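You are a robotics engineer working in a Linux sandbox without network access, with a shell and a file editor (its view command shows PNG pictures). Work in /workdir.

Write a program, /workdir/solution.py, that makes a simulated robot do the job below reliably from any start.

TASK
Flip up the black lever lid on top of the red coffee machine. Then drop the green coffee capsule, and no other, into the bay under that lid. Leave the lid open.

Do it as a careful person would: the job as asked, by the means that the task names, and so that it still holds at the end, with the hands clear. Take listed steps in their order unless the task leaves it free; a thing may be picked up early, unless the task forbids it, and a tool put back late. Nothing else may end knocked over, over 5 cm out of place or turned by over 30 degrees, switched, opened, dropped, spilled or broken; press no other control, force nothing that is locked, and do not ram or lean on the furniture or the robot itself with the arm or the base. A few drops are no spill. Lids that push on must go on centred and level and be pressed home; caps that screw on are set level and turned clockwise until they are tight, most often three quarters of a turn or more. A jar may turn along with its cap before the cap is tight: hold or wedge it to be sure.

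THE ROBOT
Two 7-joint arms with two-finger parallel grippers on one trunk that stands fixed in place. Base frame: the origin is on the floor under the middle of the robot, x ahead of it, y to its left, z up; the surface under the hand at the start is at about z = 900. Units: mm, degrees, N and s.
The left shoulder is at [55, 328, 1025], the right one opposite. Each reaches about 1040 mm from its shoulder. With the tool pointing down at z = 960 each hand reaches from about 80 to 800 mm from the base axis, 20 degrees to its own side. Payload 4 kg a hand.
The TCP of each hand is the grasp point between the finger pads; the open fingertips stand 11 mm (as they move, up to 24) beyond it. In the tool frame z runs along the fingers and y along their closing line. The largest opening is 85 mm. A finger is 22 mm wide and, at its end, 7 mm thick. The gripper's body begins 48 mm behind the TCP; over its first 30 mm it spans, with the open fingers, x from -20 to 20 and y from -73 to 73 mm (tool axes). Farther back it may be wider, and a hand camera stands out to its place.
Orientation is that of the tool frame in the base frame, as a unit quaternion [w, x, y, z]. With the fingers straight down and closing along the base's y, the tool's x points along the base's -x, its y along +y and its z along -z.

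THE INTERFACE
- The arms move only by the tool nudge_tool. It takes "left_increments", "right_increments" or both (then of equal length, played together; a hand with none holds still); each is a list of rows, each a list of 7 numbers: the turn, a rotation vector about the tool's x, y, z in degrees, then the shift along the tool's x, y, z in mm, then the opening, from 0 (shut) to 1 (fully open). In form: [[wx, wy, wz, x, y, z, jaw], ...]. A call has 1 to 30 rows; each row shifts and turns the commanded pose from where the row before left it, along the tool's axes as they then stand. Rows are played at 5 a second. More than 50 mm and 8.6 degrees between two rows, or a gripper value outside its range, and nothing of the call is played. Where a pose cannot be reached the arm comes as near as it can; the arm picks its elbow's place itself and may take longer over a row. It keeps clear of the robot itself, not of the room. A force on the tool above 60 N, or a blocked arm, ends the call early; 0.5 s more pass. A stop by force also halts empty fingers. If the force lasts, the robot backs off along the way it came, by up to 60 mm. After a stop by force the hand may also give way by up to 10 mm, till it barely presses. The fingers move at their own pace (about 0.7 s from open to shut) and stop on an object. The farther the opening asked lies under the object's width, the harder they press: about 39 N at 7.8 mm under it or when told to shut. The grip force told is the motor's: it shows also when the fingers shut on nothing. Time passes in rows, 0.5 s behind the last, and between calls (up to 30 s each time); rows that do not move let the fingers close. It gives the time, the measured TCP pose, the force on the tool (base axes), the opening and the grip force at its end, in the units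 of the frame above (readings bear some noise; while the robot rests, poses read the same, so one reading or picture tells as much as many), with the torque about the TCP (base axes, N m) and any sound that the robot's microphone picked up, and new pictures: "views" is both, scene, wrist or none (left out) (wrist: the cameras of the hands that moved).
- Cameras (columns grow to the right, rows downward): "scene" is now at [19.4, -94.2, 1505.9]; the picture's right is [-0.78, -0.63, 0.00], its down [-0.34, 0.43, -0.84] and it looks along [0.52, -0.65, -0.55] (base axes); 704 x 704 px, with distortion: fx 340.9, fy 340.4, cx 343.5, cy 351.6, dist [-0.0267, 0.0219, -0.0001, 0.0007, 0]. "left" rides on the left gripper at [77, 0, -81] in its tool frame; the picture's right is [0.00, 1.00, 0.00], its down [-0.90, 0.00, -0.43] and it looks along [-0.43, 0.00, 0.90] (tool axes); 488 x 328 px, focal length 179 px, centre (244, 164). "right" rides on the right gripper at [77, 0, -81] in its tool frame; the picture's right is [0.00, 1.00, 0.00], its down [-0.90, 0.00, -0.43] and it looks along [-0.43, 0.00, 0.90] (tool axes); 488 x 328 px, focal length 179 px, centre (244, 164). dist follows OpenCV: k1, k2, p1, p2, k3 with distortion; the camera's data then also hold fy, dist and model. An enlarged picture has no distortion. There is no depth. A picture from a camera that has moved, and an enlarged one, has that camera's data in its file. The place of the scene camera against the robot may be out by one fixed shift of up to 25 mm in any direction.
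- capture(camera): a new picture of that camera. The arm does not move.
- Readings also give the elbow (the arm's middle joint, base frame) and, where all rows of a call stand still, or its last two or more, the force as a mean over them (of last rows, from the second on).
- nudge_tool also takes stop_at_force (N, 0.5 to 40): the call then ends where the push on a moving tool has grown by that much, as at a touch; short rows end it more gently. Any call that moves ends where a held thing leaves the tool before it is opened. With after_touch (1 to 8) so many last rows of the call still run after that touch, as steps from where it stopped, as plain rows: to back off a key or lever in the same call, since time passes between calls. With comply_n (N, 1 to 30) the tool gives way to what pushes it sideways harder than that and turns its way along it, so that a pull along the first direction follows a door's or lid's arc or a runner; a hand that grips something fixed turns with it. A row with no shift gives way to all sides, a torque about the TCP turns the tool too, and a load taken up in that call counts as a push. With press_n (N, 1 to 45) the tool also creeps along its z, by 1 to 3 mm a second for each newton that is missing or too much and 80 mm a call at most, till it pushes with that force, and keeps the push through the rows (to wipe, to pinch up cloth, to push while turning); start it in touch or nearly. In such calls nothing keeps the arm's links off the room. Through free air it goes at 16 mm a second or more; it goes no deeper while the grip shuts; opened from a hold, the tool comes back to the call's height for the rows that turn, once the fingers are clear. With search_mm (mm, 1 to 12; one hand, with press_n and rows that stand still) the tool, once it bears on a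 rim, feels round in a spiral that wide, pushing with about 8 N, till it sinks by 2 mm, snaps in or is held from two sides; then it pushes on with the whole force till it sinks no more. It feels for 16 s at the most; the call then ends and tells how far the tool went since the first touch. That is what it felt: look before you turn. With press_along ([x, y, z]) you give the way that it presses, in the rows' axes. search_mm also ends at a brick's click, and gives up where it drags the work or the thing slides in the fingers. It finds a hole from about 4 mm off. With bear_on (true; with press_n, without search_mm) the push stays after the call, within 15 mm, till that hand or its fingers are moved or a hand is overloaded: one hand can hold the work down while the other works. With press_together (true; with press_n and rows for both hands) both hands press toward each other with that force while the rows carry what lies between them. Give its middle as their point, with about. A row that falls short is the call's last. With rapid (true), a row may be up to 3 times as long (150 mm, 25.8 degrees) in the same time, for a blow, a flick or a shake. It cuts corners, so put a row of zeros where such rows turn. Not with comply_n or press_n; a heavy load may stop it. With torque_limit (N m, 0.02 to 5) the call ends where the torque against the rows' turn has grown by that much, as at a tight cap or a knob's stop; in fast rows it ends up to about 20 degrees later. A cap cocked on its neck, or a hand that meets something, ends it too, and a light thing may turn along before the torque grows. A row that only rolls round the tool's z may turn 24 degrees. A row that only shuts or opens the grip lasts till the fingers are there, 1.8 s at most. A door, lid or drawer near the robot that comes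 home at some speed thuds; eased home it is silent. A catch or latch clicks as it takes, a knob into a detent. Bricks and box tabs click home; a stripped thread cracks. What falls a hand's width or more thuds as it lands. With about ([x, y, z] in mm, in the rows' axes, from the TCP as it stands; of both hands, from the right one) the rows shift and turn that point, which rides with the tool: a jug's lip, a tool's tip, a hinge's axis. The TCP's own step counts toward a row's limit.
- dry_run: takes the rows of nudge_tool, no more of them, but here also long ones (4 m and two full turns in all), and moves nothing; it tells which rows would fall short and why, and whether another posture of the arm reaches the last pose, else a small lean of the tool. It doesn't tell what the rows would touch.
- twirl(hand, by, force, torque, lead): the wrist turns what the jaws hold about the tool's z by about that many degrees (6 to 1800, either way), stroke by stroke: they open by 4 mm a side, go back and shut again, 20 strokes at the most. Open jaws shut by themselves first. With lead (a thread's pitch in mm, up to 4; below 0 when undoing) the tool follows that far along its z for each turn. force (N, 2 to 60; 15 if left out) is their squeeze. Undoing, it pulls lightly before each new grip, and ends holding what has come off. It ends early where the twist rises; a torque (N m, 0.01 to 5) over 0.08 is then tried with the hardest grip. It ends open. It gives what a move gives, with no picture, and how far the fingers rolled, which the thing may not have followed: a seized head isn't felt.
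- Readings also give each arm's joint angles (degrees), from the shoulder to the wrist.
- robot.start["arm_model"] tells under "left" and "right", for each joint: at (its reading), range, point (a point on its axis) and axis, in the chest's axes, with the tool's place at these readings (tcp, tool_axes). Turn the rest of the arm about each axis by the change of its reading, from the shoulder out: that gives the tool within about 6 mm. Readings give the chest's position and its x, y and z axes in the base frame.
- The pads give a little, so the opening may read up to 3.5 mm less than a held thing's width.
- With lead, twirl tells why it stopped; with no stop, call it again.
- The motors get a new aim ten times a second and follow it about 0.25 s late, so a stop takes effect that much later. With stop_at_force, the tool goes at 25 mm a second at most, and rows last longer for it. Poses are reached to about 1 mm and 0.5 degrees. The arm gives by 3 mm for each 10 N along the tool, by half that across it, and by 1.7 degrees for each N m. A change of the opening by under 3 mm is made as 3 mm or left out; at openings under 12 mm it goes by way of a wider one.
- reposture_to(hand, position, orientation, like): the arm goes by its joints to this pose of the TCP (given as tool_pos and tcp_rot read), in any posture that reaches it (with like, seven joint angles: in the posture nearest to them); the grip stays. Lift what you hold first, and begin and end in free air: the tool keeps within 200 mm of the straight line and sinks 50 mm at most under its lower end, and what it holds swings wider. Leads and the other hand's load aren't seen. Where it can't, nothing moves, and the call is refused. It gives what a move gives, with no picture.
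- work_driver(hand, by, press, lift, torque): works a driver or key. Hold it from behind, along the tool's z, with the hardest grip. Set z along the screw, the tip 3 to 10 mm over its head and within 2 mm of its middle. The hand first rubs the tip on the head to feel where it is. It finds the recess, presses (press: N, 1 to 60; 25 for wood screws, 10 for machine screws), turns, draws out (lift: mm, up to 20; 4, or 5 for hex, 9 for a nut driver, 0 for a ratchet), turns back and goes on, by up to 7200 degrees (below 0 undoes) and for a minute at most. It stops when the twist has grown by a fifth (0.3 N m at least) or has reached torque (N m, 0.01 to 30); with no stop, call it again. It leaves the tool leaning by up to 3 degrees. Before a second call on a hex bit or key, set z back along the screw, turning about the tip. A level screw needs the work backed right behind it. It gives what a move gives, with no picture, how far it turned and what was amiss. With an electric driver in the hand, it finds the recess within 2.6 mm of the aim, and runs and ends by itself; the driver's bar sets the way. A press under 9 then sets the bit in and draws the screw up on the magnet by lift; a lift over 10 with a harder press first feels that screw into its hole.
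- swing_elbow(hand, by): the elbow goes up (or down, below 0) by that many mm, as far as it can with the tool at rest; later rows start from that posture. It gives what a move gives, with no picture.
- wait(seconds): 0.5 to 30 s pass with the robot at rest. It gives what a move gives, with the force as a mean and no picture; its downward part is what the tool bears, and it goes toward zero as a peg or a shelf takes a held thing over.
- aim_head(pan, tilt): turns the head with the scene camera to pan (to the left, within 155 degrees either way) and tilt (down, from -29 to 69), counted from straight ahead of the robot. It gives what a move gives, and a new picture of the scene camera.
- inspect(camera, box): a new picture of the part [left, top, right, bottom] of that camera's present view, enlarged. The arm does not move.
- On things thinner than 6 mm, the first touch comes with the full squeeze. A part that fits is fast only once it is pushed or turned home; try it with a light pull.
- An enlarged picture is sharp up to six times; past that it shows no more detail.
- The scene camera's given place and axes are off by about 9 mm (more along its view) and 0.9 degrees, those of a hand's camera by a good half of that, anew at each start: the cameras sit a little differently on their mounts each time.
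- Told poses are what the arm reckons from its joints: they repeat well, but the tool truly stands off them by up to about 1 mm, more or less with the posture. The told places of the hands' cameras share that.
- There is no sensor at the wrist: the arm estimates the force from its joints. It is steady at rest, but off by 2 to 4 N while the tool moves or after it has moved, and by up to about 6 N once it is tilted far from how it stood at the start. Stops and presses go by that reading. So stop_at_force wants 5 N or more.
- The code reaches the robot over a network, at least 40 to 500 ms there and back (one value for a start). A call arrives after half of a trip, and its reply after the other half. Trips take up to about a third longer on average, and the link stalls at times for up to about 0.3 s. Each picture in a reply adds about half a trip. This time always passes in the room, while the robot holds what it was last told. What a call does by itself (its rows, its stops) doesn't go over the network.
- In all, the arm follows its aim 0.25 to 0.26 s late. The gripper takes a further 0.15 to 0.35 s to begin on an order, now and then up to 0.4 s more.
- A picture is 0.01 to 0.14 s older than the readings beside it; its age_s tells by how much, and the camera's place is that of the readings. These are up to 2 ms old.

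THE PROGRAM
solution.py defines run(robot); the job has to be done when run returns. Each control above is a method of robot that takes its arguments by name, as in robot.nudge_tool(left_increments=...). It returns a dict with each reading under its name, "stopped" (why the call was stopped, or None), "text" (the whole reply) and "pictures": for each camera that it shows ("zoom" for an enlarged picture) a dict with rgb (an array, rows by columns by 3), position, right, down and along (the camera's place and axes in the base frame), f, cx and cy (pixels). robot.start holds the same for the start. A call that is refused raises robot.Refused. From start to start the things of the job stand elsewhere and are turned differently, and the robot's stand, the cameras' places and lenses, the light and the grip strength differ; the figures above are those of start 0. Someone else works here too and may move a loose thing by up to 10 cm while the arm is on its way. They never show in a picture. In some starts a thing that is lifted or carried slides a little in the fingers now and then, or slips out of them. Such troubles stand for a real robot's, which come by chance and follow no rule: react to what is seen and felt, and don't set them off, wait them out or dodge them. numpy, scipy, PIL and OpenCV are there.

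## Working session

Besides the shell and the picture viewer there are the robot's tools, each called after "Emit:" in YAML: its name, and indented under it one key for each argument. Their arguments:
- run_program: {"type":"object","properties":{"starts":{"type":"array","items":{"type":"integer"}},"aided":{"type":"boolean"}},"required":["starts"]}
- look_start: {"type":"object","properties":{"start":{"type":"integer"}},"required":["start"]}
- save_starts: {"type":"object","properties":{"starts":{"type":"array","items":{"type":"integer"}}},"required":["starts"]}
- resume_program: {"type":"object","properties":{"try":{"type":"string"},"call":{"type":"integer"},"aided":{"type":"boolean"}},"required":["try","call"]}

Start 0 reads:
time_s: 0.0
left_tool_pos: [373.9, 335.7, 1129.8]
left_tcp_rot: [0.002, 0.0, 1.0, -0.001]
left_ft_force: [0.0, 0.0, 0.0]
left_ft_torque: [0.0, 0.0, 0.0]
left_opening: 85.1
left_grasp_force: 0.0
left_joint angles: [-107.6, -17.5, -80.3, 89.8, -17.4, 93.0, -153.2]
left_elbow: [89.9, 200.0, 1423.9]
right_tool_pos: [163.6, -655.6, 1129.8]
right_tcp_rot: [-0.001, 0.0, 1.0, -0.001]
right_ft_force: [0.0, 0.0, 0.0]
right_ft_torque: [0.0, 0.0, 0.0]
right_opening: 85.1
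right_grasp_force: 0.0
right_joint angles: [-94.6, 4.7, -24.4, 86.7, 2.0, 88.9, -109.7]
right_elbow: [51.9, -361.2, 1444.0]
chest position: [0.1, -0.2, 1024.8]
chest axes: [[1.0, 0.0, 0.0], [0.0, 1.0, 0.0], [0.0, 0.0, 1.0]]
head pan, tilt: [-51.3, 33.1]
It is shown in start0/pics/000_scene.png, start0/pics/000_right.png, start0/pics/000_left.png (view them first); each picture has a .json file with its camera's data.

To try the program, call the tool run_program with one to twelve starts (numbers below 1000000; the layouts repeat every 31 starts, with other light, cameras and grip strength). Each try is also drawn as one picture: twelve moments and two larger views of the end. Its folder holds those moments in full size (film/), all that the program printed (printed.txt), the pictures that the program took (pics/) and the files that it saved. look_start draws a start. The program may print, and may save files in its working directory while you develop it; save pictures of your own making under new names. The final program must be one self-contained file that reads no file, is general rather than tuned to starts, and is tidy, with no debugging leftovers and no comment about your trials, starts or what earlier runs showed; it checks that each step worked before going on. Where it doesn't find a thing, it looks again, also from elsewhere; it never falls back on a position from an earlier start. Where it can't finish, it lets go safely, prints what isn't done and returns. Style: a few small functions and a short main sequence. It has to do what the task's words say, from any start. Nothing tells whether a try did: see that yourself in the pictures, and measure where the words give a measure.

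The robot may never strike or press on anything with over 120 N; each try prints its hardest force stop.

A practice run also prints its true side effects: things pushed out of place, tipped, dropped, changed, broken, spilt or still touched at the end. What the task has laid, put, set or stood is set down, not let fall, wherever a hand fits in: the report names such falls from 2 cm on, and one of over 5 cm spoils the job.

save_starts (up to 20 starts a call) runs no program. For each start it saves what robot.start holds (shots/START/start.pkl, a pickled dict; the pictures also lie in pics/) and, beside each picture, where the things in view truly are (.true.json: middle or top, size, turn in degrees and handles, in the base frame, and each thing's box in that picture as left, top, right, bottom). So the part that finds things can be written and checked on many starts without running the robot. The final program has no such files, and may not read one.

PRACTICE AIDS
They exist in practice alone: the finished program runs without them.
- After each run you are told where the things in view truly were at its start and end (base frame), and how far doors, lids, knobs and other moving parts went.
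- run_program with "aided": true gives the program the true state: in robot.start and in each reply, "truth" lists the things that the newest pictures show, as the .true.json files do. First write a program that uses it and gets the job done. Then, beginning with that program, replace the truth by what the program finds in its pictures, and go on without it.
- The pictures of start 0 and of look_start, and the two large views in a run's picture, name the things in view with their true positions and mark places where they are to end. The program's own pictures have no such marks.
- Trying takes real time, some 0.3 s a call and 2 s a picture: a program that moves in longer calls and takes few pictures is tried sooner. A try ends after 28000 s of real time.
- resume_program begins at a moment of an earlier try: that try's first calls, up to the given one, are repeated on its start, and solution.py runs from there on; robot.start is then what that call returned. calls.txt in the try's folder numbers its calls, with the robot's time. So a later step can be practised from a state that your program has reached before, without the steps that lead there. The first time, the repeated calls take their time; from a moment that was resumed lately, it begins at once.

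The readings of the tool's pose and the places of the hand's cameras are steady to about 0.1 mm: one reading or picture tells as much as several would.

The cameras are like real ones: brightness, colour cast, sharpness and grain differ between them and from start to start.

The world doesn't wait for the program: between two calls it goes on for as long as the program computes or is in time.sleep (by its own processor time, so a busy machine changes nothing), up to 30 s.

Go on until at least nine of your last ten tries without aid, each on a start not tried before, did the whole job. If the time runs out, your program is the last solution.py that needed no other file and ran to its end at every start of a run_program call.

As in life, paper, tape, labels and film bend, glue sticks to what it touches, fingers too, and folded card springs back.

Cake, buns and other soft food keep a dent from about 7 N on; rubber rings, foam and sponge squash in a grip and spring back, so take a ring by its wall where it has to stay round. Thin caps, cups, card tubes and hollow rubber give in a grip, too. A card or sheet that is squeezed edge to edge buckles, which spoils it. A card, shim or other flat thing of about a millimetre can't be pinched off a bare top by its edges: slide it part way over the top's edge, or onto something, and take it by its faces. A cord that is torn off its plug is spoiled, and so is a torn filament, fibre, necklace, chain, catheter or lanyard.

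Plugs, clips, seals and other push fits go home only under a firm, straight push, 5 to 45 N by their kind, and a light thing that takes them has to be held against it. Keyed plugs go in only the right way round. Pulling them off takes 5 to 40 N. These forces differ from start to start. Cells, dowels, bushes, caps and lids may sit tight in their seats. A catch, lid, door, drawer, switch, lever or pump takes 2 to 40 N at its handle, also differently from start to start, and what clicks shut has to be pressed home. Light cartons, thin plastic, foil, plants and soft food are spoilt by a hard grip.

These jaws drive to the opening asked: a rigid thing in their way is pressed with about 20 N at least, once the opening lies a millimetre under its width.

```bash
cd /workdir; ls -la . start0 start0/pics; cat start0/pics/*.json; nproc; python3 -V
```

```text
.:
total 16
drwxr-xr-x  4 agent agent 4096 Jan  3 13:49 .
drwxr-xr-x 22 root  root  4096 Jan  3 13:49 ..
drwxr-xr-x  2 agent agent 4096 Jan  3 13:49 pics
drwxr-xr-x  3 agent agent 4096 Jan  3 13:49 start0

start0:
total 12
drwxr-xr-x 3 agent agent 4096 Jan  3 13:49 .
drwxr-xr-x 4 agent agent 4096 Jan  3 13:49 ..
drwxr-xr-x 2 agent agent 4096 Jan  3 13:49 pics

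start0/pics:
total 1068
drwxr-xr-x 2 agent agent   4096 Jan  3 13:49 .
drwxr-xr-x 3 agent agent   4096 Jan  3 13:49 ..
-rw-r--r-- 1 agent agent    194 Jan  1  1970 000_left.json
-rw-r--r-- 1 agent agent 193957 Jan  1  1970 000_left.png
-rw-r--r-- 1 agent agent    194 Jan  1  1970 000_right.json
-rw-r--r-- 1 agent agent 232244 Jan  1  1970 000_right.png
-rw-r--r-- 1 agent agent    275 Jan  1  1970 000_scene.json
-rw-r--r-- 1 agent agent 642391 Jan  1  1970 000_scene.png
{"position": [296.9, 335.5, 1210.3], "right": [-0.0005, 1.0, -0.0007], "down": [0.9011, 0.0008, 0.4335], "along": [0.4335, -0.0004, -0.9011], "f": 178.6, "cx": 244.0, "cy": 164.0, "age_s": 0.12}{"position": [86.5, -655.3, 1210.7], "right": [-0.0009, 1.0, -0.0018], "down": [0.9027, 0.0015, 0.4304], "along": [0.4304, -0.0012, -0.9027], "f": 178.6, "cx": 244.0, "cy": 164.0, "age_s": 0.09}{"position": [19.4, -94.2, 1505.9], "right": [-0.7806, -0.6251, 0.0], "down": [-0.3415, 0.4265, -0.8375], "along": [0.5235, -0.6537, -0.5464], "f": 340.9, "cx": 343.5, "cy": 351.6, "fy": 340.4, "dist": [-0.0267, 0.0219, -0.0001, 0.0007, 0], "model": "radial", "age_s": 0.116}2
Python 3.13.15
```

View /workdir/start0/pics/000_scene.png

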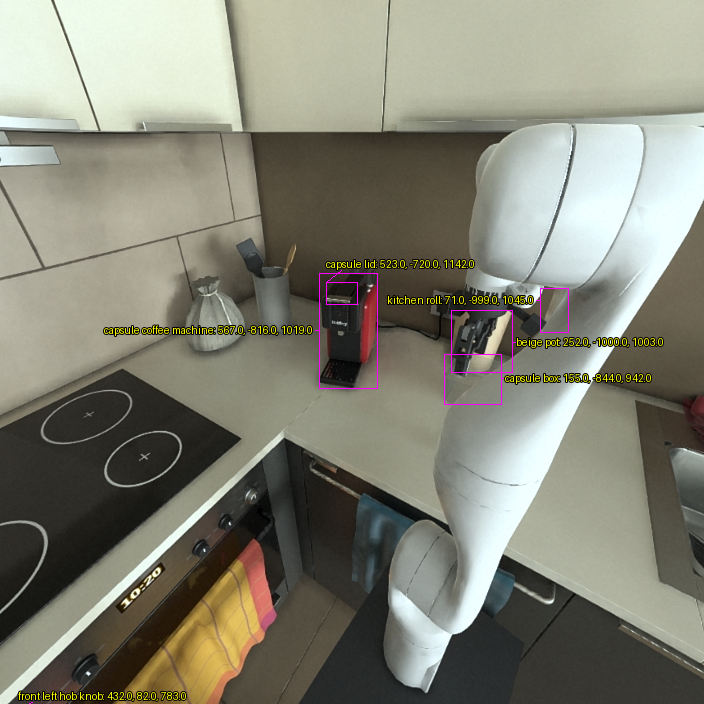

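View /workdir/start0/pics/000_right.png

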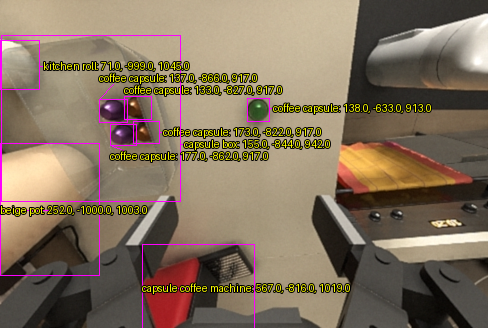

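View /workdir/start0/pics/000_left.png

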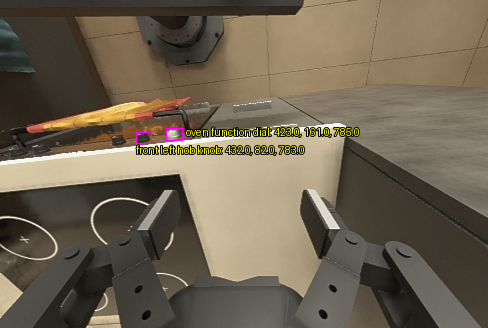

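Emit:
save_starts:
  starts: [0,1,2,3,4,5,6,7,8,9,10,11,12,13,14,15,16,17,18,19]

```text
shots/0: start.pkl, pics/000_scene.true.json, pics/000_right.true.json, pics/000_left.true.json
shots/1: start.pkl, pics/000_scene.true.json, pics/000_right.true.json, pics/000_left.true.json
shots/2: start.pkl, pics/000_scene.true.json, pics/000_right.true.json, pics/000_left.true.json
shots/3: start.pkl, pics/000_scene.true.json, pics/000_right.true.json, pics/000_left.true.json
shots/4: start.pkl, pics/000_scene.true.json, pics/000_right.true.json, pics/000_left.true.json
shots/5: start.pkl, pics/000_scene.true.json, pics/000_right.true.json, pics/000_left.true.json
shots/6: start.pkl, pics/000_scene.true.json, pics/000_right.true.json, pics/000_left.true.json
shots/7: start.pkl, pics/000_scene.true.json, pics/000_right.true.json, pics/000_left.true.json
shots/8: start.pkl, pics/000_scene.true.json, pics/000_right.true.json, pics/000_left.true.json
shots/9: start.pkl, pics/000_scene.true.json, pics/000_right.true.json, pics/000_left.true.json
shots/10: start.pkl, pics/000_scene.true.json, pics/000_right.true.json, pics/000_left.true.json
shots/11: start.pkl, pics/000_scene.true.json, pics/000_right.true.json, pics/000_left.true.json
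shots/12: start.pkl, pics/000_scene.true.json, pics/000_right.true.json, pics/000_left.true.json
shots/13: start.pkl, pics/000_scene.true.json, pics/000_right.true.json, pics/000_left.true.json
shots/14: start.pkl, pics/000_scene.true.json, pics/000_right.true.json, pics/000_left.true.json
shots/15: start.pkl, pics/000_scene.true.json, pics/000_right.true.json, pics/000_left.true.json
shots/16: start.pkl, pics/000_scene.true.json, pics/000_right.true.json, pics/000_left.true.json
shots/17: start.pkl, pics/000_scene.true.json, pics/000_right.true.json, pics/000_left.true.json
shots/18: start.pkl, pics/000_scene.true.json, pics/000_right.true.json, pics/000_left.true.json
shots/19: start.pkl, pics/000_scene.true.json, pics/000_right.true.json, pics/000_left.true.json
```

Emit:
look_start:
  start: 1

```text
time_s: 0.0
left_tool_pos: [373.8, 335.1, 1129.1]
left_tcp_rot: [0.001, 0.001, 1.0, 0.0]
left_ft_force: [0.0, 0.0, 0.0]
left_ft_torque: [0.0, 0.0, 0.0]
left_opening: 85.2
left_grasp_force: 0.2
left_joint angles: [-106.4, -14.3, -83.7, 89.8, -14.2, 91.6, -157.5]
left_elbow: [80.9, 221.0, 1431.1]
right_tool_pos: [163.7, -655.7, 1129.0]
right_tcp_rot: [0.0, 0.0, 1.0, 0.0]
right_ft_force: [0.0, 0.0, 0.0]
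right_ft_torque: [0.0, 0.0, 0.0]
right_opening: 85.2
right_grasp_force: 0.1
right_joint angles: [-96.1, 4.9, -26.0, 86.7, 2.2, 88.9, -109.9]
right_elbow: [49.9, -361.9, 1444.0]
chest position: [0.1, -0.1, 1024.9]
chest axes: [[1.0, 0.0, 0.0], [0.0, 1.0, 0.0], [0.0, 0.0, 1.0]]
head pan, tilt: [-64.9, 40.1]
pictures: runs/002_start1/pics/000_scene.png, runs/002_start1/pics/000_right.png, runs/002_start1/pics/000_left.png
```

```bash
cd /workdir; ls -R shots/0 runs; cat shots/0/pics/*.true.json; python3 -c "
import pickle
s=pickle.load(open('shots/0/start.pkl','rb'))
for k,v in s.items():
    if k=='pictures':
        for c,p in v.items(): print(c,{a:(b if a!='rgb' else b.shape) for a,b in p.items()})
    else: print(k,repr(v))
"
```

```text
runs:
002_start1

runs/002_start1:
pics

runs/002_start1/pics:
000_left.json
000_left.png
000_right.json
000_right.png
000_scene.json
000_scene.png

shots/0:
pics
start.pkl

shots/0/pics:
000_left.json
000_left.png
000_left.true.json
000_right.json
000_right.png
000_right.true.json
000_scene.json
000_scene.png
000_scene.true.json
{"time_s": 0.0, "things": [{"name": "capsule lid", "centre": [523.0, -720.0, 1142.0], "handles": [[505.0, -679.0, 1143.0]], "moves": "turns", "axis": [0.91, 0.41, 0.0], "pivot": [551.0, -782.0, 1141.0], "now": -0.0, "shut_open": [0.0, 95.0]}, {"name": "coffee capsule", "centre": [138.0, -633.0, 913.0], "size": [33.0, 31.0, 27.0], "yaw": 89.0, "tilt": 0, "foot_top_z": [900.0, 927.0]}, {"name": "coffee capsule", "centre": [173.0, -822.0, 917.0], "size": [33.0, 31.0, 27.0], "yaw": -84.0, "tilt": 0, "foot_top_z": [904.0, 931.0]}, {"name": "coffee capsule", "centre": [133.0, -827.0, 917.0], "size": [33.0, 31.0, 27.0], "yaw": -84.0, "tilt": 0, "foot_top_z": [904.0, 931.0]}, {"name": "capsule box", "centre": [155.0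, -844.0, 942.0], "size": [200.0, 140.0, 85.0], "yaw": 6.0, "tilt": 0, "foot_top_z": [900.0, 985.0]}, {"name": "coffee capsule", "centre": [177.0, -862.0, 917.0], "size": [33.0, 31.0, 27.0], "yaw": -84.0, "tilt": 0, "foot_top_z": [904.0, 931.0]}, {"name": "coffee capsule", "centre": [137.0, -866.0, 917.0], "size": [33.0, 31.0, 27.0], "yaw": -84.0, "tilt": 0, "foot_top_z": [904.0, 931.0]}, {"name": "kitchen roll", "centre": [71.0, -999.0, 1045.0], "size": [62.0, 62.0, 290.0], "yaw": -84.0, "tilt": 0, "foot_top_z": [900.0, 1190.0]}, {"name": "beige pot", "centre": [252.0, -1000.0, 1003.0], "size": [148.0, 144.0, 205.0], "yaw": -84.0, "tilt": 0, "foot_top_z": [900.0, 1105.0]}, {"name": "oven function dial", "centre": [423.0, 161.0, 785.0], "handles": [[418.0, 161.0, 785.0]], "moves": "turns", "axis": [0.99, 0.11, 0.0], "pivot": [432.0, 162.0, 785.0], "now": 0.0, "shut_open": [0.0, 180.0], "box": [166, 128, 182, 140]}, {"name": "front left hob knob", "centre": [432.0, 82.0, 783.0], "handles": [[427.0, 81.0, 783.0]], "moves": "turns", "axis": [0.99, 0.11, 0.0], "pivot": [441.0, 83.0, 783.0], "now": 0.0, "shut_open": [0.0, 270.0], "box": [136, 132, 151, 143]}, {"name": "capsule coffee machine", "centre": [567.0, -816.0, 1019.0], "size": [124.0, 365.0, 238.0], "yaw": -156.0, "tilt": 0, "foot_top_z": [900.0, 1138.0]}]}{"time_s": 0.0, "things": [{"name": "capsule lid", "centre": [523.0, -720.0, 1142.0], "handles": [[505.0, -679.0, 1143.0]], "moves": "turns", "axis": [0.91, 0.41, 0.0], "pivot": [551.0, -782.0, 1141.0], "now": -0.0, "shut_open": [0.0, 95.0]}, {"name": "coffee capsule", "centre": [138.0, -633.0, 913.0], "size": [33.0, 31.0, 27.0], "yaw": 89.0, "tilt": 0, "foot_top_z": [900.0, 927.0], "box": [247, 98, 269, 121]}, {"name": "coffee capsule", "centre": [173.0, -822.0, 917.0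], "size": [33.0, 31.0, 27.0], "yaw": -84.0, "tilt": 0, "foot_top_z": [904.0, 931.0], "box": [133, 121, 159, 143]}, {"name": "coffee capsule", "centre": [133.0, -827.0, 917.0], "size": [33.0, 31.0, 27.0], "yaw": -84.0, "tilt": 0, "foot_top_z": [904.0, 931.0], "box": [124, 96, 151, 119]}, {"name": "capsule box", "centre": [155.0, -844.0, 942.0], "size": [200.0, 140.0, 85.0], "yaw": 6.0, "tilt": 0, "foot_top_z": [900.0, 985.0], "box": [1, 35, 180, 201]}, {"name": "coffee capsule", "centre": [177.0, -862.0, 917.0], "size": [33.0, 31.0, 27.0], "yaw": -84.0, "tilt": 0, "foot_top_z": [904.0, 931.0], "box": [110, 124, 136, 145]}, {"name": "coffee capsule", "centre": [137.0, -866.0, 917.0], "size": [33.0, 31.0, 27.0], "yaw": -84.0, "tilt": 0, "foot_top_z": [904.0, 931.0], "box": [99, 99, 127, 122]}, {"name": "kitchen roll", "centre": [71.0, -999.0, 1045.0], "size": [62.0, 62.0, 290.0], "yaw": -84.0, "tilt": 0, "foot_top_z": [900.0, 1190.0], "box": [0, 40, 39, 89]}, {"name": "beige pot", "centre": [252.0, -1000.0, 1003.0], "size": [148.0, 144.0, 205.0], "yaw": -84.0, "tilt": 0, "foot_top_z": [900.0, 1105.0], "box": [0, 143, 99, 275]}, {"name": "oven function dial", "centre": [423.0, 161.0, 785.0], "handles": [[418.0, 161.0, 785.0]], "moves": "turns", "axis": [0.99, 0.11, 0.0], "pivot": [432.0, 162.0, 785.0], "now": 0.0, "shut_open": [0.0, 180.0]}, {"name": "front left hob knob", "centre": [432.0, 82.0, 783.0], "handles": [[427.0, 81.0, 783.0]], "moves": "turns", "axis": [0.99, 0.11, 0.0], "pivot": [441.0, 83.0, 783.0], "now": 0.0, "shut_open": [0.0, 270.0]}, {"name": "capsule coffee machine", "centre": [567.0, -816.0, 1019.0], "size": [124.0, 365.0, 238.0], "yaw": -156.0, "tilt": 0, "foot_top_z": [900.0, 1138.0], "box": [142, 244, 254, 328]}]}{"time_s": 0.0, "things": [{"name": "capsule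 lid", "centre": [523.0, -720.0, 1142.0], "handles": [[505.0, -679.0, 1143.0]], "moves": "turns", "axis": [0.91, 0.41, 0.0], "pivot": [551.0, -782.0, 1141.0], "now": -0.0, "shut_open": [0.0, 95.0], "box": [326, 282, 357, 304]}, {"name": "coffee capsule", "centre": [138.0, -633.0, 913.0], "size": [33.0, 31.0, 27.0], "yaw": 89.0, "tilt": 0, "foot_top_z": [900.0, 927.0]}, {"name": "coffee capsule", "centre": [173.0, -822.0, 917.0], "size": [33.0, 31.0, 27.0], "yaw": -84.0, "tilt": 0, "foot_top_z": [904.0, 931.0]}, {"name": "coffee capsule", "centre": [133.0, -827.0, 917.0], "size": [33.0, 31.0, 27.0], "yaw": -84.0, "tilt": 0, "foot_top_z": [904.0, 931.0]}, {"name": "capsule box", "centre": [155.0, -844.0, 942.0], "size": [200.0, 140.0, 85.0], "yaw": 6.0, "tilt": 0, "foot_top_z": [900.0, 985.0], "box": [444, 354, 501, 404]}, {"name": "coffee capsule", "centre": [177.0, -862.0, 917.0], "size": [33.0, 31.0, 27.0], "yaw": -84.0, "tilt": 0, "foot_top_z": [904.0, 931.0]}, {"name": "coffee capsule", "centre": [137.0, -866.0, 917.0], "size": [33.0, 31.0, 27.0], "yaw": -84.0, "tilt": 0, "foot_top_z": [904.0, 931.0]}, {"name": "kitchen roll", "centre": [71.0, -999.0, 1045.0], "size": [62.0, 62.0, 290.0], "yaw": -84.0, "tilt": 0, "foot_top_z": [900.0, 1190.0], "box": [540, 288, 568, 332]}, {"name": "beige pot", "centre": [252.0, -1000.0, 1003.0], "size": [148.0, 144.0, 205.0], "yaw": -84.0, "tilt": 0, "foot_top_z": [900.0, 1105.0], "box": [451, 310, 512, 372]}, {"name": "oven function dial", "centre": [423.0, 161.0, 785.0], "handles": [[418.0, 161.0, 785.0]], "moves": "turns", "axis": [0.99, 0.11, 0.0], "pivot": [432.0, 162.0, 785.0], "now": 0.0, "shut_open": [0.0, 180.0]}, {"name": "front left hob knob", "centre": [432.0, 82.0, 783.0], "handles": [[427.0, 81.0, 783.0]], "moves": "turns",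 "axis": [0.99, 0.11, 0.0], "pivot": [441.0, 83.0, 783.0], "now": 0.0, "shut_open": [0.0, 270.0], "box": [18, 708, 47, 726]}, {"name": "capsule coffee machine", "centre": [567.0, -816.0, 1019.0], "size": [124.0, 365.0, 238.0], "yaw": -156.0, "tilt": 0, "foot_top_z": [900.0, 1138.0], "box": [319, 273, 377, 388]}]}stopped None
text 'time_s: 0.0\nleft_tool_pos: [373.9, 335.7, 1129.8]\nleft_tcp_rot: [0.002, 0.0, 1.0, -0.001]\nleft_ft_force: [0.0, 0.0, 0.0]\nleft_ft_torque: [0.0, 0.0, 0.0]\nleft_opening: 85.1\nleft_grasp_force: 0.0\nleft_joint angles: [-107.6, -17.5, -80.3, 89.8, -17.4, 93.0, -153.2]\nleft_elbow: [89.9, 200.0, 1423.9]\nright_tool_pos: [163.6, -655.6, 1129.8]\nright_tcp_rot: [-0.001, 0.0, 1.0, -0.001]\nright_ft_force: [0.0, 0.0, 0.0]\nright_ft_torque: [0.0, 0.0, 0.0]\nright_opening: 85.1\nright_grasp_force: 0.0\nright_joint angles: [-94.6, 4.7, -24.4, 86.7, 2.0, 88.9, -109.7]\nright_elbow: [51.9, -361.2, 1444.0]\nchest position: [0.1, -0.2, 1024.8]\nchest axes: [[1.0, 0.0, 0.0], [0.0, 1.0, 0.0], [0.0, 0.0, 1.0]]\nhead pan, tilt: [-51.3, 33.1]'
time_s 0.0
left_tool_pos [373.9, 335.7, 1129.8]
left_tcp_rot [0.002, 0.0, 1.0, -0.001]
left_ft_force [0.0, 0.0, 0.0]
left_ft_torque [0.0, 0.0, 0.0]
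left_opening 85.1
left_grasp_force 0.0
left_joint angles [-107.6, -17.5, -80.3, 89.8, -17.4, 93.0, -153.2]
left_elbow [89.9, 200.0, 1423.9]
right_tool_pos [163.6, -655.6, 1129.8]
right_tcp_rot [-0.001, 0.0, 1.0, -0.001]
right_ft_force [0.0, 0.0, 0.0]
right_ft_torque [0.0, 0.0, 0.0]
right_opening 85.1
right_grasp_force 0.0
right_joint angles [-94.6, 4.7, -24.4, 86.7, 2.0, 88.9, -109.7]
right_elbow [51.9, -361.2, 1444.0]
chest position [0.1, -0.2, 1024.8]
chest axes [[1.0, 0.0, 0.0], [0.0, 1.0, 0.0], [0.0, 0.0, 1.0]]
head pan, tilt [-51.3, 33.1]
scene {'position': array([  19.4,  -94.2, 1505.9]), 'right': array([-0.7806, -0.6251,  0.    ]), 'down': array([-0.3415,  0.4265, -0.8375]), 'along': array([ 0.5235, -0.6537, -0.5464]), 'f': 340.9, 'cx': 343.5, 'cy': 351.6, 'fy': 340.4, 'dist': array([-0.0267,  0.0219, -0.0001,  0.0007,  0.    ]), 'model': 'radial', 'age_s': 0.116, 'rgb': (704, 704, 3)}
right {'position': array([  86.5, -655.3, 1210.7]), 'right': array([-9.0e-04,  1.0e+00, -1.8e-03]), 'down': array([0.9027, 0.0015, 0.4304]), 'along': array([ 0.4304, -0.0012, -0.9027]), 'f': 178.6, 'cx': 244.0, 'cy': 164.0, 'age_s': 0.09, 'rgb': (328, 488, 3)}
left {'position': array([ 296.9,  335.5, 1210.3]), 'right': array([-5.e-04,  1.e+00, -7.e-04]), 'down': array([9.011e-01, 8.000e-04, 4.335e-01]), 'along': array([ 4.335e-01, -4.000e-04, -9.011e-01]), 'f': 178.6, 'cx': 244.0, 'cy': 164.0, 'age_s': 0.12, 'rgb': (328, 488, 3)}
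arm_model {'left': {'at': [-107.57, -17.53, -80.26, 89.81, -17.44, 93.0, -153.21], 'range': [[-175.0, 175.0], [-126.0, 126.0], [-175.0, 175.0], [2.0, 145.0], [-175.0, 175.0], [-117.0, 117.0], [-175.0, 175.0]], 'point': [[60.0, 330.0, -128.4], [54.9, 328.4, 0.0], [67.9, 266.0, 200.6], [89.9, 200.2, 399.3], [278.5, 288.7, 408.7], [373.0, 336.3, 414.5], [373.5, 335.9, 247.0]], 'axis': [[0.0, 0.0, -1.0], [-0.9533, -0.3019, 0.0], [0.0909, -0.2872, 0.9535], [-0.445, 0.8449, 0.2969], [0.8912, 0.4504, 0.0542], [-0.4509, 0.8926, -0.0024], [0.0028, -0.0013, -1.0]], 'slides': [False, False, False, False, False, False, False], 'tcp': [373.9, 335.7, 105.0], 'tool_axes': [[-1.0, -0.0003, -0.0028], [-0.0003, 1.0, -0.0013], [0.0028, -0.0013, -1.0]]}, 'right': {'at': [-94.6, 4.7, -24.37, 86.7, 2.04, 88.92, -109.7], 'range': [[-175.0, 175.0], [-126.0, 126.0], [-175.0, 175.0], [2.0, 145.0], [-175.0, 175.0], [-117.0, 117.0], [-175.0, 175.0]], 'point': [[60.0, -330.0, -128.4], [54.6, -329.6, 0.0], [46.9, -346.2, 209.7], [51.5, -361.3, 419.6], [127.9, -555.3, 416.2], [163.8, -654.9, 414.4], [163.8, -655.3, 246.9]], 'axis': [[0.0, 0.0, 1.0], [0.9968, -0.0802, 0.0], [0.0066, 0.0817, -0.9966], [0.9409, 0.3369, 0.0338], [-0.3376, 0.9411, 0.0171], [0.9413, 0.3377, -0.0018], [0.0011, 0.0022, 1.0]], 'slides': [False, False, False, False, False, False, False], 'tcp': [163.6, -655.6, 104.9], 'tool_axes': [[-1.0, -0.0006, 0.0011], [-0.0006, 1.0, -0.0022], [-0.0011, -0.0022, -1.0]]}}
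```

Emit:
save_starts:
  starts: [20,21,22,23,24,25,26,27,28,29,30]

```text
shots/20: start.pkl, pics/000_scene.true.json, pics/000_right.true.json, pics/000_left.true.json
shots/21: start.pkl, pics/000_scene.true.json, pics/000_right.true.json, pics/000_left.true.json
shots/22: start.pkl, pics/000_scene.true.json, pics/000_right.true.json, pics/000_left.true.json
shots/23: start.pkl, pics/000_scene.true.json, pics/000_right.true.json, pics/000_left.true.json
shots/24: start.pkl, pics/000_scene.true.json, pics/000_right.true.json, pics/000_left.true.json
shots/25: start.pkl, pics/000_scene.true.json, pics/000_right.true.json, pics/000_left.true.json
shots/26: start.pkl, pics/000_scene.true.json, pics/000_right.true.json, pics/000_left.true.json
shots/27: start.pkl, pics/000_scene.true.json, pics/000_right.true.json, pics/000_left.true.json
shots/28: start.pkl, pics/000_scene.true.json, pics/000_right.true.json, pics/000_left.true.json
shots/29: start.pkl, pics/000_scene.true.json, pics/000_right.true.json, pics/000_left.true.json
shots/30: start.pkl, pics/000_scene.true.json, pics/000_right.true.json, pics/000_left.true.json
```

View /workdir/runs/002_start1/pics/000_scene.png

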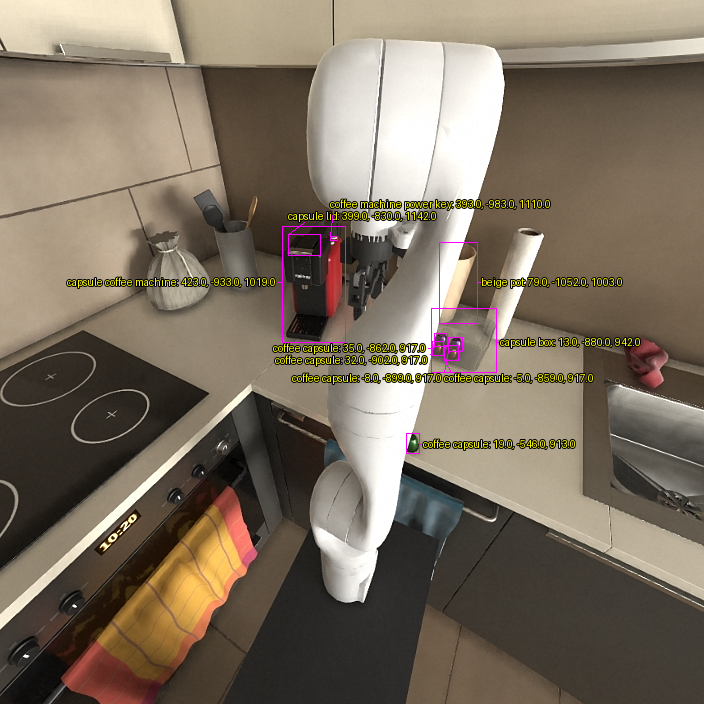

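```bash
cd /workdir; cat > tab.py <<'E'
import json,pickle,numpy as np
for s in range(31):
    T=json.load(open(f'shots/{s}/pics/000_scene.true.json'))['things']
    st=pickle.load(open(f'shots/{s}/start.pkl','rb'))
    o=f'{s:2d} '
    for t in T:
        if t['name']=='capsule lid': o+=f"lid h{t['handles'][0]} piv{t['pivot']} ax{np.degrees(np.arctan2(t['axis'][1],t['axis'][0])):.0f} "
        if t['name']=='capsule coffee machine': o+=f"M{t['centre'][:2]} {t['yaw']} "
        if t['name']=='coffee capsule' and t['foot_top_z'][0]<903: o+=f"cap{t['centre']} t{t['tilt']} "
        if t['name']=='capsule box': o+=f"box{t['centre'][:2]} {t['yaw']} "
    print(o, st['right_tool_pos'], st['left_tool_pos'], st['head pan, tilt'])
names=set()
for s in range(31):
    for t in json.load(open(f'shots/{s}/pics/000_scene.true.json'))['things']: names.add(t['name'])
print(names)
E
python3 tab.py
python3 -c "
from PIL import Image
for k in range(2):
    im=Image.new('RGB',(4*440,4*440))
    for i in range(16):
        s=k*16+i
        if s>30: break
        im.paste(Image.open(f'shots/{s}/pics/000_scene.png').resize((440,440)),(i%4*440,i//4*440))
    im.save(f'm{k}.png')
"
```

```text
 0 lid h[505.0, -679.0, 1143.0] piv[551.0, -782.0, 1141.0] ax24 cap[138.0, -633.0, 913.0] t0 box[155.0, -844.0] 6.0 M[567.0, -816.0] -156.0  [163.6, -655.6, 1129.8] [373.9, 335.7, 1129.8] [-51.3, 33.1]
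 1 lid h[389.0, -786.0, 1143.0] piv[414.0, -896.0, 1141.0] ax13 cap[19.0, -546.0, 913.0] t0 box[13.0, -880.0] -5.0 M[423.0, -933.0] -167.0  [163.7, -655.7, 1129.0] [373.8, 335.1, 1129.1] [-64.9, 40.1]
 2 lid h[848.0, -260.0, 1143.0] piv[946.0, -317.0, 1141.0] ax60 cap[566.0, -324.0, 913.0] t0 box[659.0, -597.0] 42.0  [373.8, -335.2, 1129.4] [374.1, 335.2, 1129.5] [-29.5, 37.5]
 3 lid h[907.0, -137.0, 1143.0] piv[1009.0, -186.0, 1141.0] ax64 cap[640.0, -408.0, 913.0] t0 box[747.0, -489.0] 46.0  [499.3, -336.0, 1129.0] [373.5, 335.5, 1129.5] [-23.9, 32.9]
 4 lid h[857.0, -128.0, 1143.0] piv[958.0, -177.0, 1141.0] ax64 cap[372.0, -361.0, 913.0] t0 box[694.0, -479.0] 46.0  [373.4, -335.5, 1129.0] [373.1, 335.4, 1129.9] [-17.6, 33.4]
 5 lid h[810.0, -287.0, 1143.0] piv[905.0, -349.0, 1141.0] ax57 cap[492.0, -361.0, 913.0] t0 box[604.0, -615.0] 39.0  [373.8, -335.5, 1129.1] [373.8, 335.0, 1129.5] [-30.6, 32.3]
 6 lid h[851.0, -275.0, 1143.0] piv[947.0, -335.0, 1141.0] ax58 cap[271.0, -620.0, 913.0] t0 box[652.0, -606.0] 40.0  [373.4, -335.9, 1129.3] [373.5, 335.3, 1129.2] [-36.9, 33.0]
 7 lid h[883.0, -86.0, 1143.0] piv[989.0, -125.0, 1141.0] ax70 cap[524.0, -567.0, 913.0] t0 box[754.0, -451.0] 52.0  [498.8, -335.2, 1129.1] [373.6, 335.5, 1129.4] [-21.1, 30.4]
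 8 lid h[881.0, -249.0, 1143.0] piv[980.0, -304.0, 1141.0] ax61 cap[533.0, -333.0, 913.0] t0  [373.4, -335.0, 1129.3] [373.3, 335.5, 1129.6] [-13.3, 34.4]
 9 lid h[884.0, -268.0, 1143.0] piv[980.0, -328.0, 1141.0] ax58 cap[504.0, -364.0, 913.0] t0  [374.1, -335.9, 1129.2] [373.9, 336.3, 1129.7] [-31.3, 35.4]
10 lid h[890.0, -179.0, 1143.0] piv[992.0, -227.0, 1141.0] ax65 cap[621.0, -261.0, 913.0] t0  [373.7, -335.4, 1129.4] [374.1, 334.5, 1129.2] [-13.2, 35.4]
11 lid h[846.0, -208.0, 1143.0] piv[943.0, -267.0, 1141.0] ax59 cap[586.0, -390.0, 913.0] t0 box[651.0, -542.0] 41.0  [373.9, -334.8, 1128.8] [373.4, 335.4, 1129.1] [-28.3, 23.9]
12 lid h[846.0, -115.0, 1143.0] piv[950.0, -160.0, 1141.0] ax67 cap[359.0, -465.0, 913.0] t0 box[698.0, -472.0] 48.0  [499.0, -334.9, 1129.6] [373.5, 335.4, 1129.6] [-26.9, 30.4]
13 lid h[872.0, -169.0, 1143.0] piv[971.0, -225.0, 1141.0] ax61 cap[518.0, -475.0, 913.0] t0 box[688.0, -509.0] 43.0  [498.9, -335.1, 1129.6] [373.9, 335.2, 1129.4] [-21.0, 28.0]
14 lid h[858.0, -106.0, 1143.0] piv[963.0, -148.0, 1141.0] ax68 cap[502.0, -194.0, 913.0] t0 box[721.0, -467.0] 50.0  [373.6, -335.5, 1128.8] [373.7, 335.2, 1129.6] [-21.5, 30.9]
15 lid h[862.0, -195.0, 1143.0] piv[964.0, -245.0, 1141.0] ax64 cap[520.0, -485.0, 913.0] t0 box[698.0, -545.0] 46.0  [373.9, -335.2, 1129.5] [373.6, 335.2, 1129.5] [-30.4, 25.9]
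16 lid h[844.0, -165.0, 1143.0] piv[944.0, -218.0, 1141.0] ax62 cap[526.0, -373.0, 913.0] t0 box[670.0, -510.0] 44.0  [373.9, -335.4, 1129.5] [373.4, 334.8, 1129.1] [-26.2, 37.9]
17 lid h[382.0, -799.0, 1143.0] piv[406.0, -909.0, 1141.0] ax12  [373.8, -335.4, 1128.9] [373.4, 335.0, 1129.4] [-65.6, 37.9]
18 lid h[876.0, -145.0, 1143.0] piv[980.0, -190.0, 1141.0] ax67 cap[593.0, -209.0, 913.0] t0 box[729.0, -503.0] 49.0  [373.6, -336.4, 1128.8] [373.5, 334.8, 1129.5] [-13.2, 27.1]
19 lid h[860.0, -125.0, 1143.0] piv[963.0, -172.0, 1141.0] ax66 cap[402.0, -393.0, 913.0] t0 box[707.0, -481.0] 48.0  [499.0, -335.3, 1129.5] [373.5, 335.5, 1129.4] [-17.9, 37.2]
20 lid h[152.0, 845.0, 1143.0] piv[195.0, 950.0, 1141.0] ax158 cap[577.0, 535.0, 913.0] t0 M[209.0, 984.0] -23.0  [373.4, -335.7, 1129.3] [62.0, 672.7, 1129.0] [55.4, 31.2]
21 lid h[834.0, -232.0, 1143.0] piv[929.0, -293.0, 1141.0] ax57 cap[634.0, -336.0, 913.0] t0 box[632.0, -562.0] 40.0  [373.8, -335.0, 1129.4] [373.8, 335.3, 1129.3] [-13.3, 28.0]
22 lid h[876.0, -44.0, 1143.0] piv[981.0, -84.0, 1141.0] ax70 cap[442.0, -387.0, 913.0] t0 box[746.0, -409.0] 51.0  [373.3, -335.4, 1129.3] [373.6, 335.2, 1129.2] [-22.9, 32.7]
23 lid h[899.0, -215.0, 1143.0] piv[999.0, -266.0, 1141.0] ax63 cap[692.0, -358.0, 913.0] t0 box[729.0, -562.0] 45.0  [499.1, -335.5, 1129.8] [373.7, 335.6, 1129.2] [-11.5, 22.0]
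24 lid h[894.0, -117.0, 1143.0] piv[998.0, -162.0, 1141.0] ax67 cap[562.0, -231.0, 913.0] t0 box[747.0, -475.0] 49.0  [373.6, -336.0, 1129.4] [373.6, 335.1, 1129.5] [-22.2, 40.8]
25 lid h[544.0, -681.0, 1143.0] piv[591.0, -783.0, 1141.0] ax25 cap[90.0, -579.0, 913.0] t0 box[196.0, -849.0] 7.0  [163.7, -655.3, 1129.4] [373.7, 335.2, 1129.5] [-65.5, 36.8]
26 lid h[819.0, -247.0, 1143.0] piv[915.0, -306.0, 1141.0] ax59 cap[567.0, -423.0, 913.0] t0 box[622.0, -580.0] 41.0  [373.4, -334.9, 1129.0] [373.5, 336.0, 1128.9] [-12.0, 23.7]
27 lid h[875.0, -66.0, 1143.0] piv[981.0, -107.0, 1141.0] ax69 cap[551.0, -405.0, 913.0] t0 box[742.0, -429.0] 51.0  [373.9, -335.4, 1129.0] [373.5, 335.0, 1129.2] [-18.0, 36.2]
28 lid h[858.0, -303.0, 1143.0] piv[956.0, -361.0, 1141.0] ax59 cap[543.0, -554.0, 913.0] t0 box[668.0, -640.0] 42.0  [499.0, -335.4, 1129.2] [373.7, 335.6, 1129.6] [-36.1, 21.0]
29 lid h[855.0, -207.0, 1143.0] piv[951.0, -266.0, 1141.0] ax58 cap[526.0, -419.0, 913.0] t0 box[658.0, -540.0] 40.0  [373.1, -334.7, 1129.6] [373.9, 335.3, 1129.2] [-18.4, 37.9]
30 lid h[885.0, -189.0, 1143.0] piv[987.0, -237.0, 1141.0] ax65 cap[488.0, -497.0, 913.0] t0 box[727.0, -543.0] 47.0  [499.0, -335.4, 1129.2] [374.1, 335.3, 1129.5] [-26.5, 23.9]
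{'oven function dial', 'capsule bay', 'coffee machine power key', 'oven temperature dial', 'front left hob knob', 'beige pot', 'back left hob knob', 'capsule coffee machine', 'back right hob knob', 'front right hob knob', 'capsule box', 'capsule lid', 'coffee capsule', 'kitchen roll'}
```

View /workdir/m0.png

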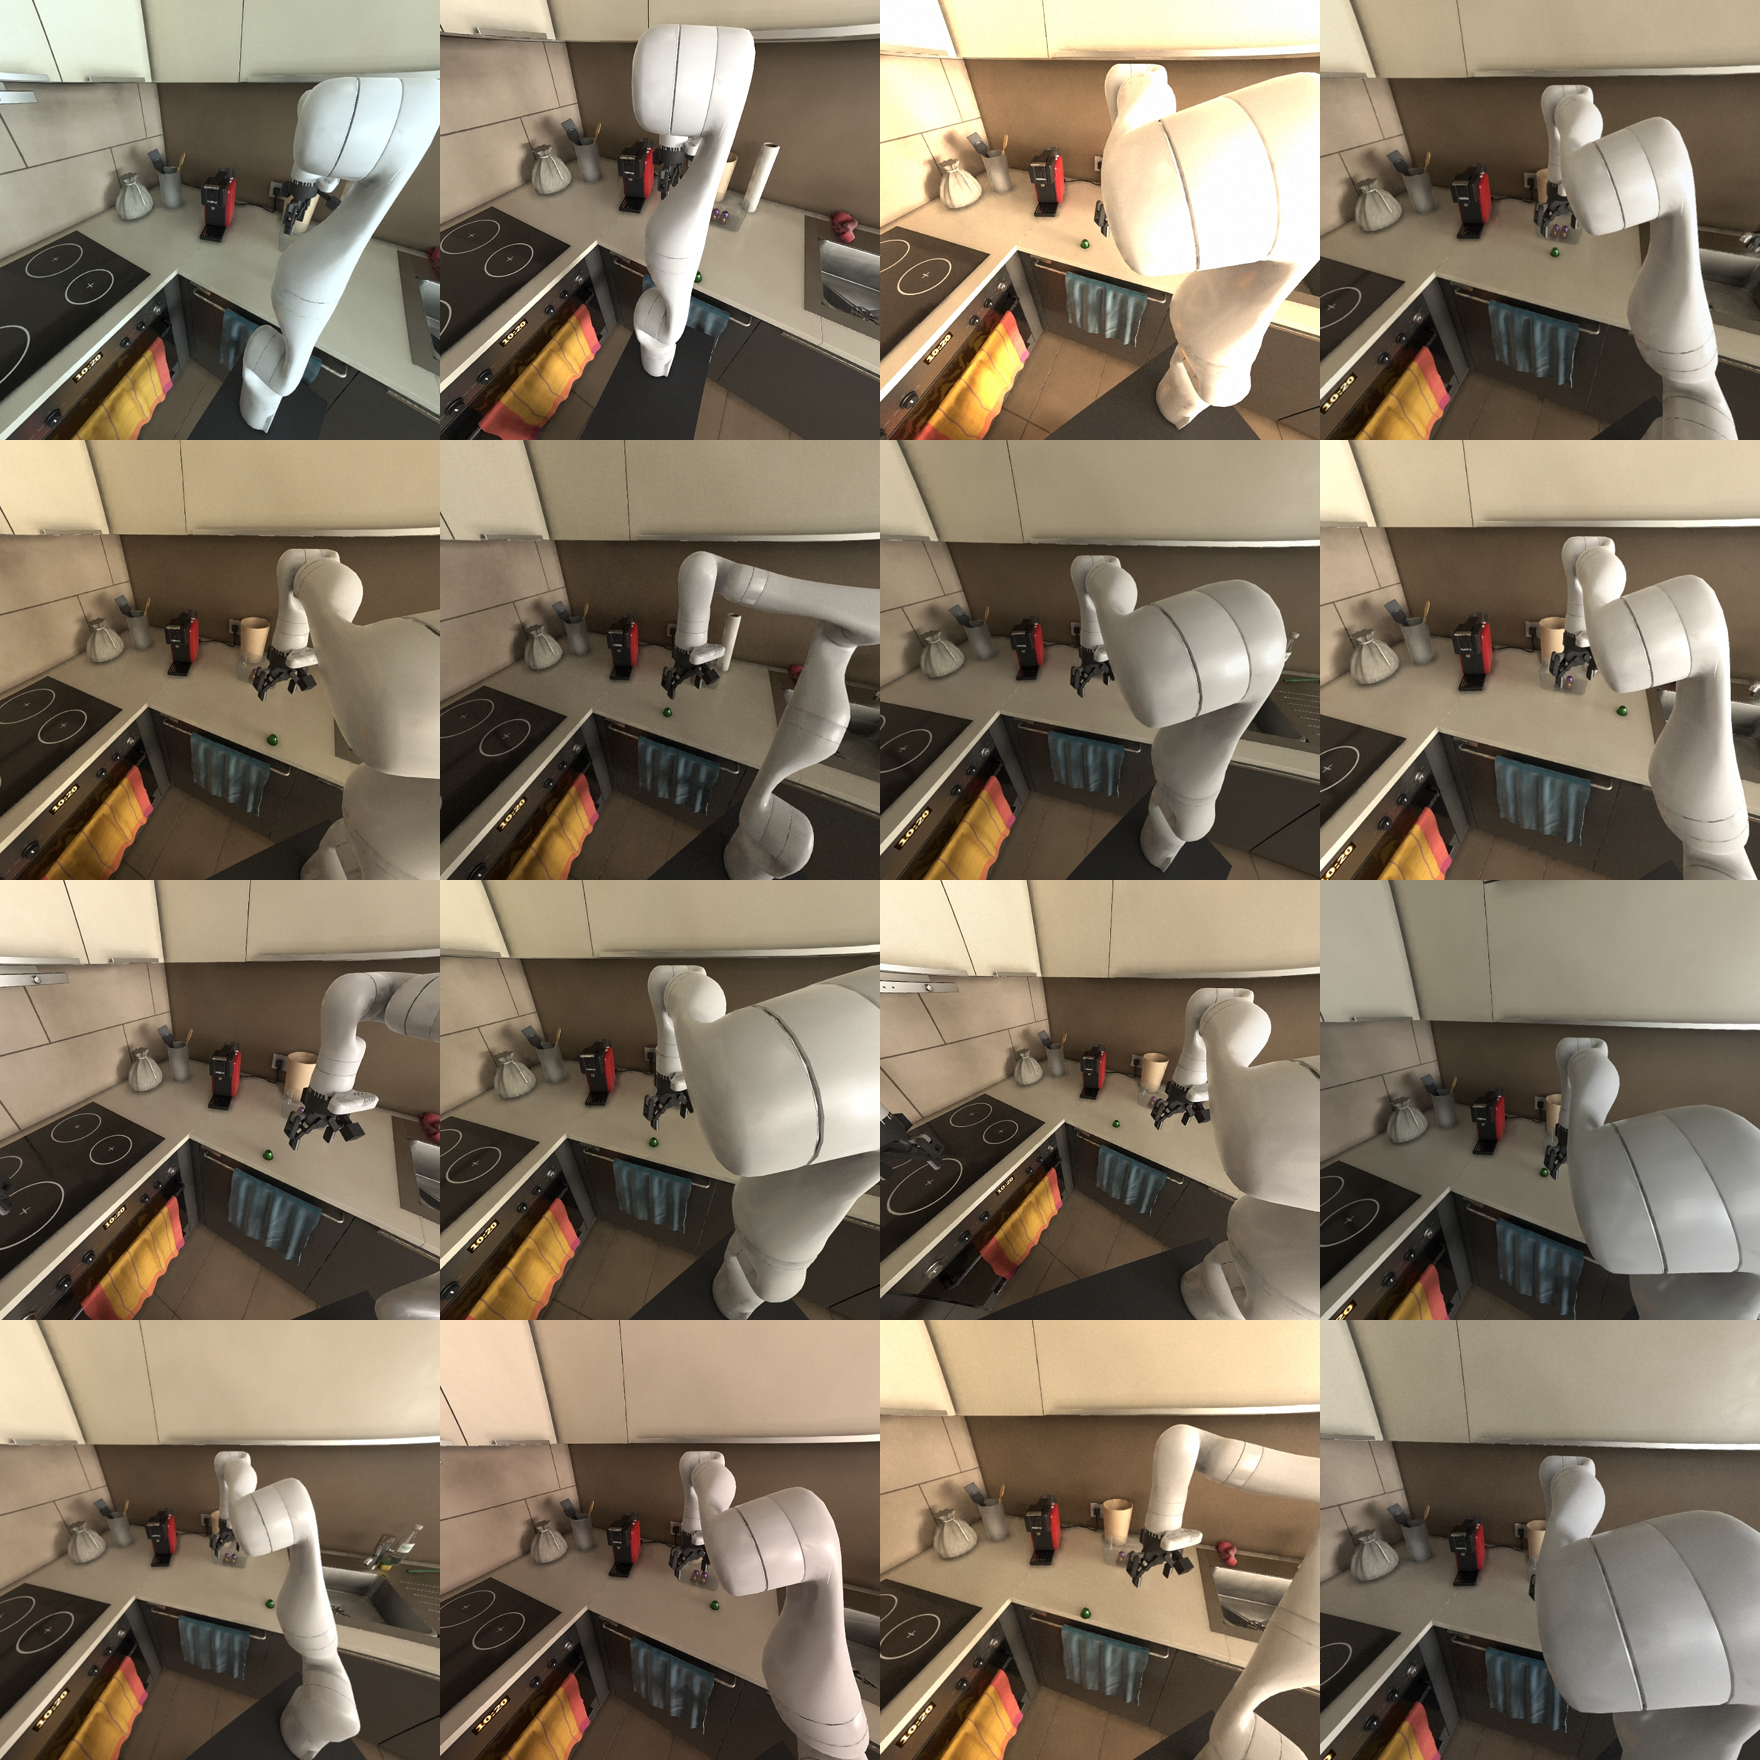

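```bash
cd /workdir; python3 -c "
from PIL import Image
im=Image.new('RGB',(2*600,2*600))
for i,s in enumerate([17,20,25,23]):
    im.paste(Image.open(f'shots/{s}/pics/000_scene.png').resize((600,600)),(i%2*600,i//2*600))
im.save('m1.png')
"
python3 - <<'E'
import json,pickle
for s in range(31):
    T=json.load(open(f'shots/{s}/pics/000_scene.true.json'))['things']
    for t in T:
        if t['name'] in('capsule bay','coffee machine power key') and s in (1,17,20,25,0,2,3,4,5): print(s,t)
    if any(t['name']=='capsule bay' for t in T): print(s,[t for t in T if t['name']=='capsule bay'])
for s in (17,20,25): print(pickle.load(open(f'shots/{s}/start.pkl','rb'))['text'])
E
```

```text
1 {'name': 'coffee machine power key', 'centre': [393.0, -983.0, 1110.0], 'handles': [[393.0, -983.0, 1112.0]], 'moves': 'slides', 'axis': [0.0, 0.0, -1.0], 'now': -0.0, 'shut_open': [0.0, 3.0], 'box': [330, 236, 337, 240]}
20 {'name': 'capsule bay', 'top': [177.0, 907.0, 1108.0], 'size': [42.0, 44.0], 'yaw': -23.0}
20 {'name': 'coffee machine power key', 'centre': [262.0, 1008.0, 1110.0], 'handles': [[262.0, 1008.0, 1112.0]], 'moves': 'slides', 'axis': [0.0, 0.0, -1.0], 'now': -0.0, 'shut_open': [0.0, 3.0], 'box': [228, 303, 235, 307]}
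20 [{'name': 'capsule bay', 'top': [177.0, 907.0, 1108.0], 'size': [42.0, 44.0], 'yaw': -23.0}]
time_s: 0.0
left_tool_pos: [373.4, 335.0, 1129.4]
left_tcp_rot: [0.0, 0.0, 1.0, -0.001]
left_ft_force: [0.0, 0.0, 0.0]
left_ft_torque: [0.0, 0.0, 0.0]
left_opening: 85.2
left_grasp_force: 0.0
left_joint angles: [-67.6, 29.6, -105.5, 89.8, 28.7, 97.7, 144.2]
left_elbow: [124.9, 522.8, 1394.0]
right_tool_pos: [373.8, -335.4, 1128.9]
right_tcp_rot: [0.0, 0.003, 1.0, -0.001]
right_ft_force: [0.0, 0.0, 0.0]
right_ft_torque: [0.0, 0.0, 0.0]
right_opening: 85.2
right_grasp_force: 0.0
right_joint angles: [80.3, -7.1, 74.1, 93.0, 6.9, 89.0, 173.3]
right_elbow: [62.1, -377.1, 1443.0]
chest position: [0.1, 0.1, 1024.8]
chest axes: [[1.0, 0.0, 0.0], [0.0, 1.0, 0.0], [0.0, 0.0, 1.0]]
head pan, tilt: [-65.6, 37.9]
time_s: 0.0
left_tool_pos: [62.0, 672.7, 1129.0]
left_tcp_rot: [0.001, -0.001, 1.0, -0.001]
left_ft_force: [0.0, 0.0, 0.0]
left_ft_torque: [0.0, 0.0, 0.0]
left_opening: 85.2
left_grasp_force: 0.2
left_joint angles: [-103.1, 4.5, -14.5, 86.8, 1.0, 89.0, -91.4]
left_elbow: [48.0, 359.0, 1444.0]
right_tool_pos: [373.4, -335.7, 1129.3]
right_tcp_rot: [0.0, 0.0, 1.0, 0.0]
right_ft_force: [0.0, 0.0, 0.0]
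right_ft_torque: [0.0, 0.0, 0.0]
right_opening: 85.2
right_grasp_force: 0.0
right_joint angles: [116.8, -42.0, 60.0, 92.7, 37.4, 107.4, 128.2]
right_elbow: [192.9, -574.1, 1341.0]
chest position: [0.1, 0.2, 1024.7]
chest axes: [[1.0, 0.0, 0.0], [0.0, 1.0, 0.0], [0.0, 0.0, 1.0]]
head pan, tilt: [55.4, 31.2]
time_s: 0.0
left_tool_pos: [373.7, 335.2, 1129.5]
left_tcp_rot: [0.001, 0.0, 1.0, 0.0]
left_ft_force: [0.0, 0.0, 0.0]
left_ft_torque: [0.0, 0.0, 0.0]
left_opening: 85.1
left_grasp_force: 0.1
left_joint angles: [-109.3, -21.3, -76.9, 89.8, -20.9, 94.8, -148.5]
left_elbow: [102.9, 176.8, 1415.0]
right_tool_pos: [163.7, -655.3, 1129.4]
right_tcp_rot: [0.0, 0.0, 1.0, 0.0]
right_ft_force: [0.0, 0.0, 0.0]
right_ft_torque: [0.0, 0.0, 0.0]
right_opening: 85.1
right_grasp_force: 0.0
right_joint angles: [-98.4, 5.0, -28.6, 86.6, 2.4, 89.0, -110.2]
right_elbow: [48.9, -363.0, 1444.1]
chest position: [-0.0, -0.1, 1024.8]
chest axes: [[1.0, 0.0, 0.0], [0.0, 1.0, 0.0], [0.0, 0.0, 1.0]]
head pan, tilt: [-65.5, 36.8]
```

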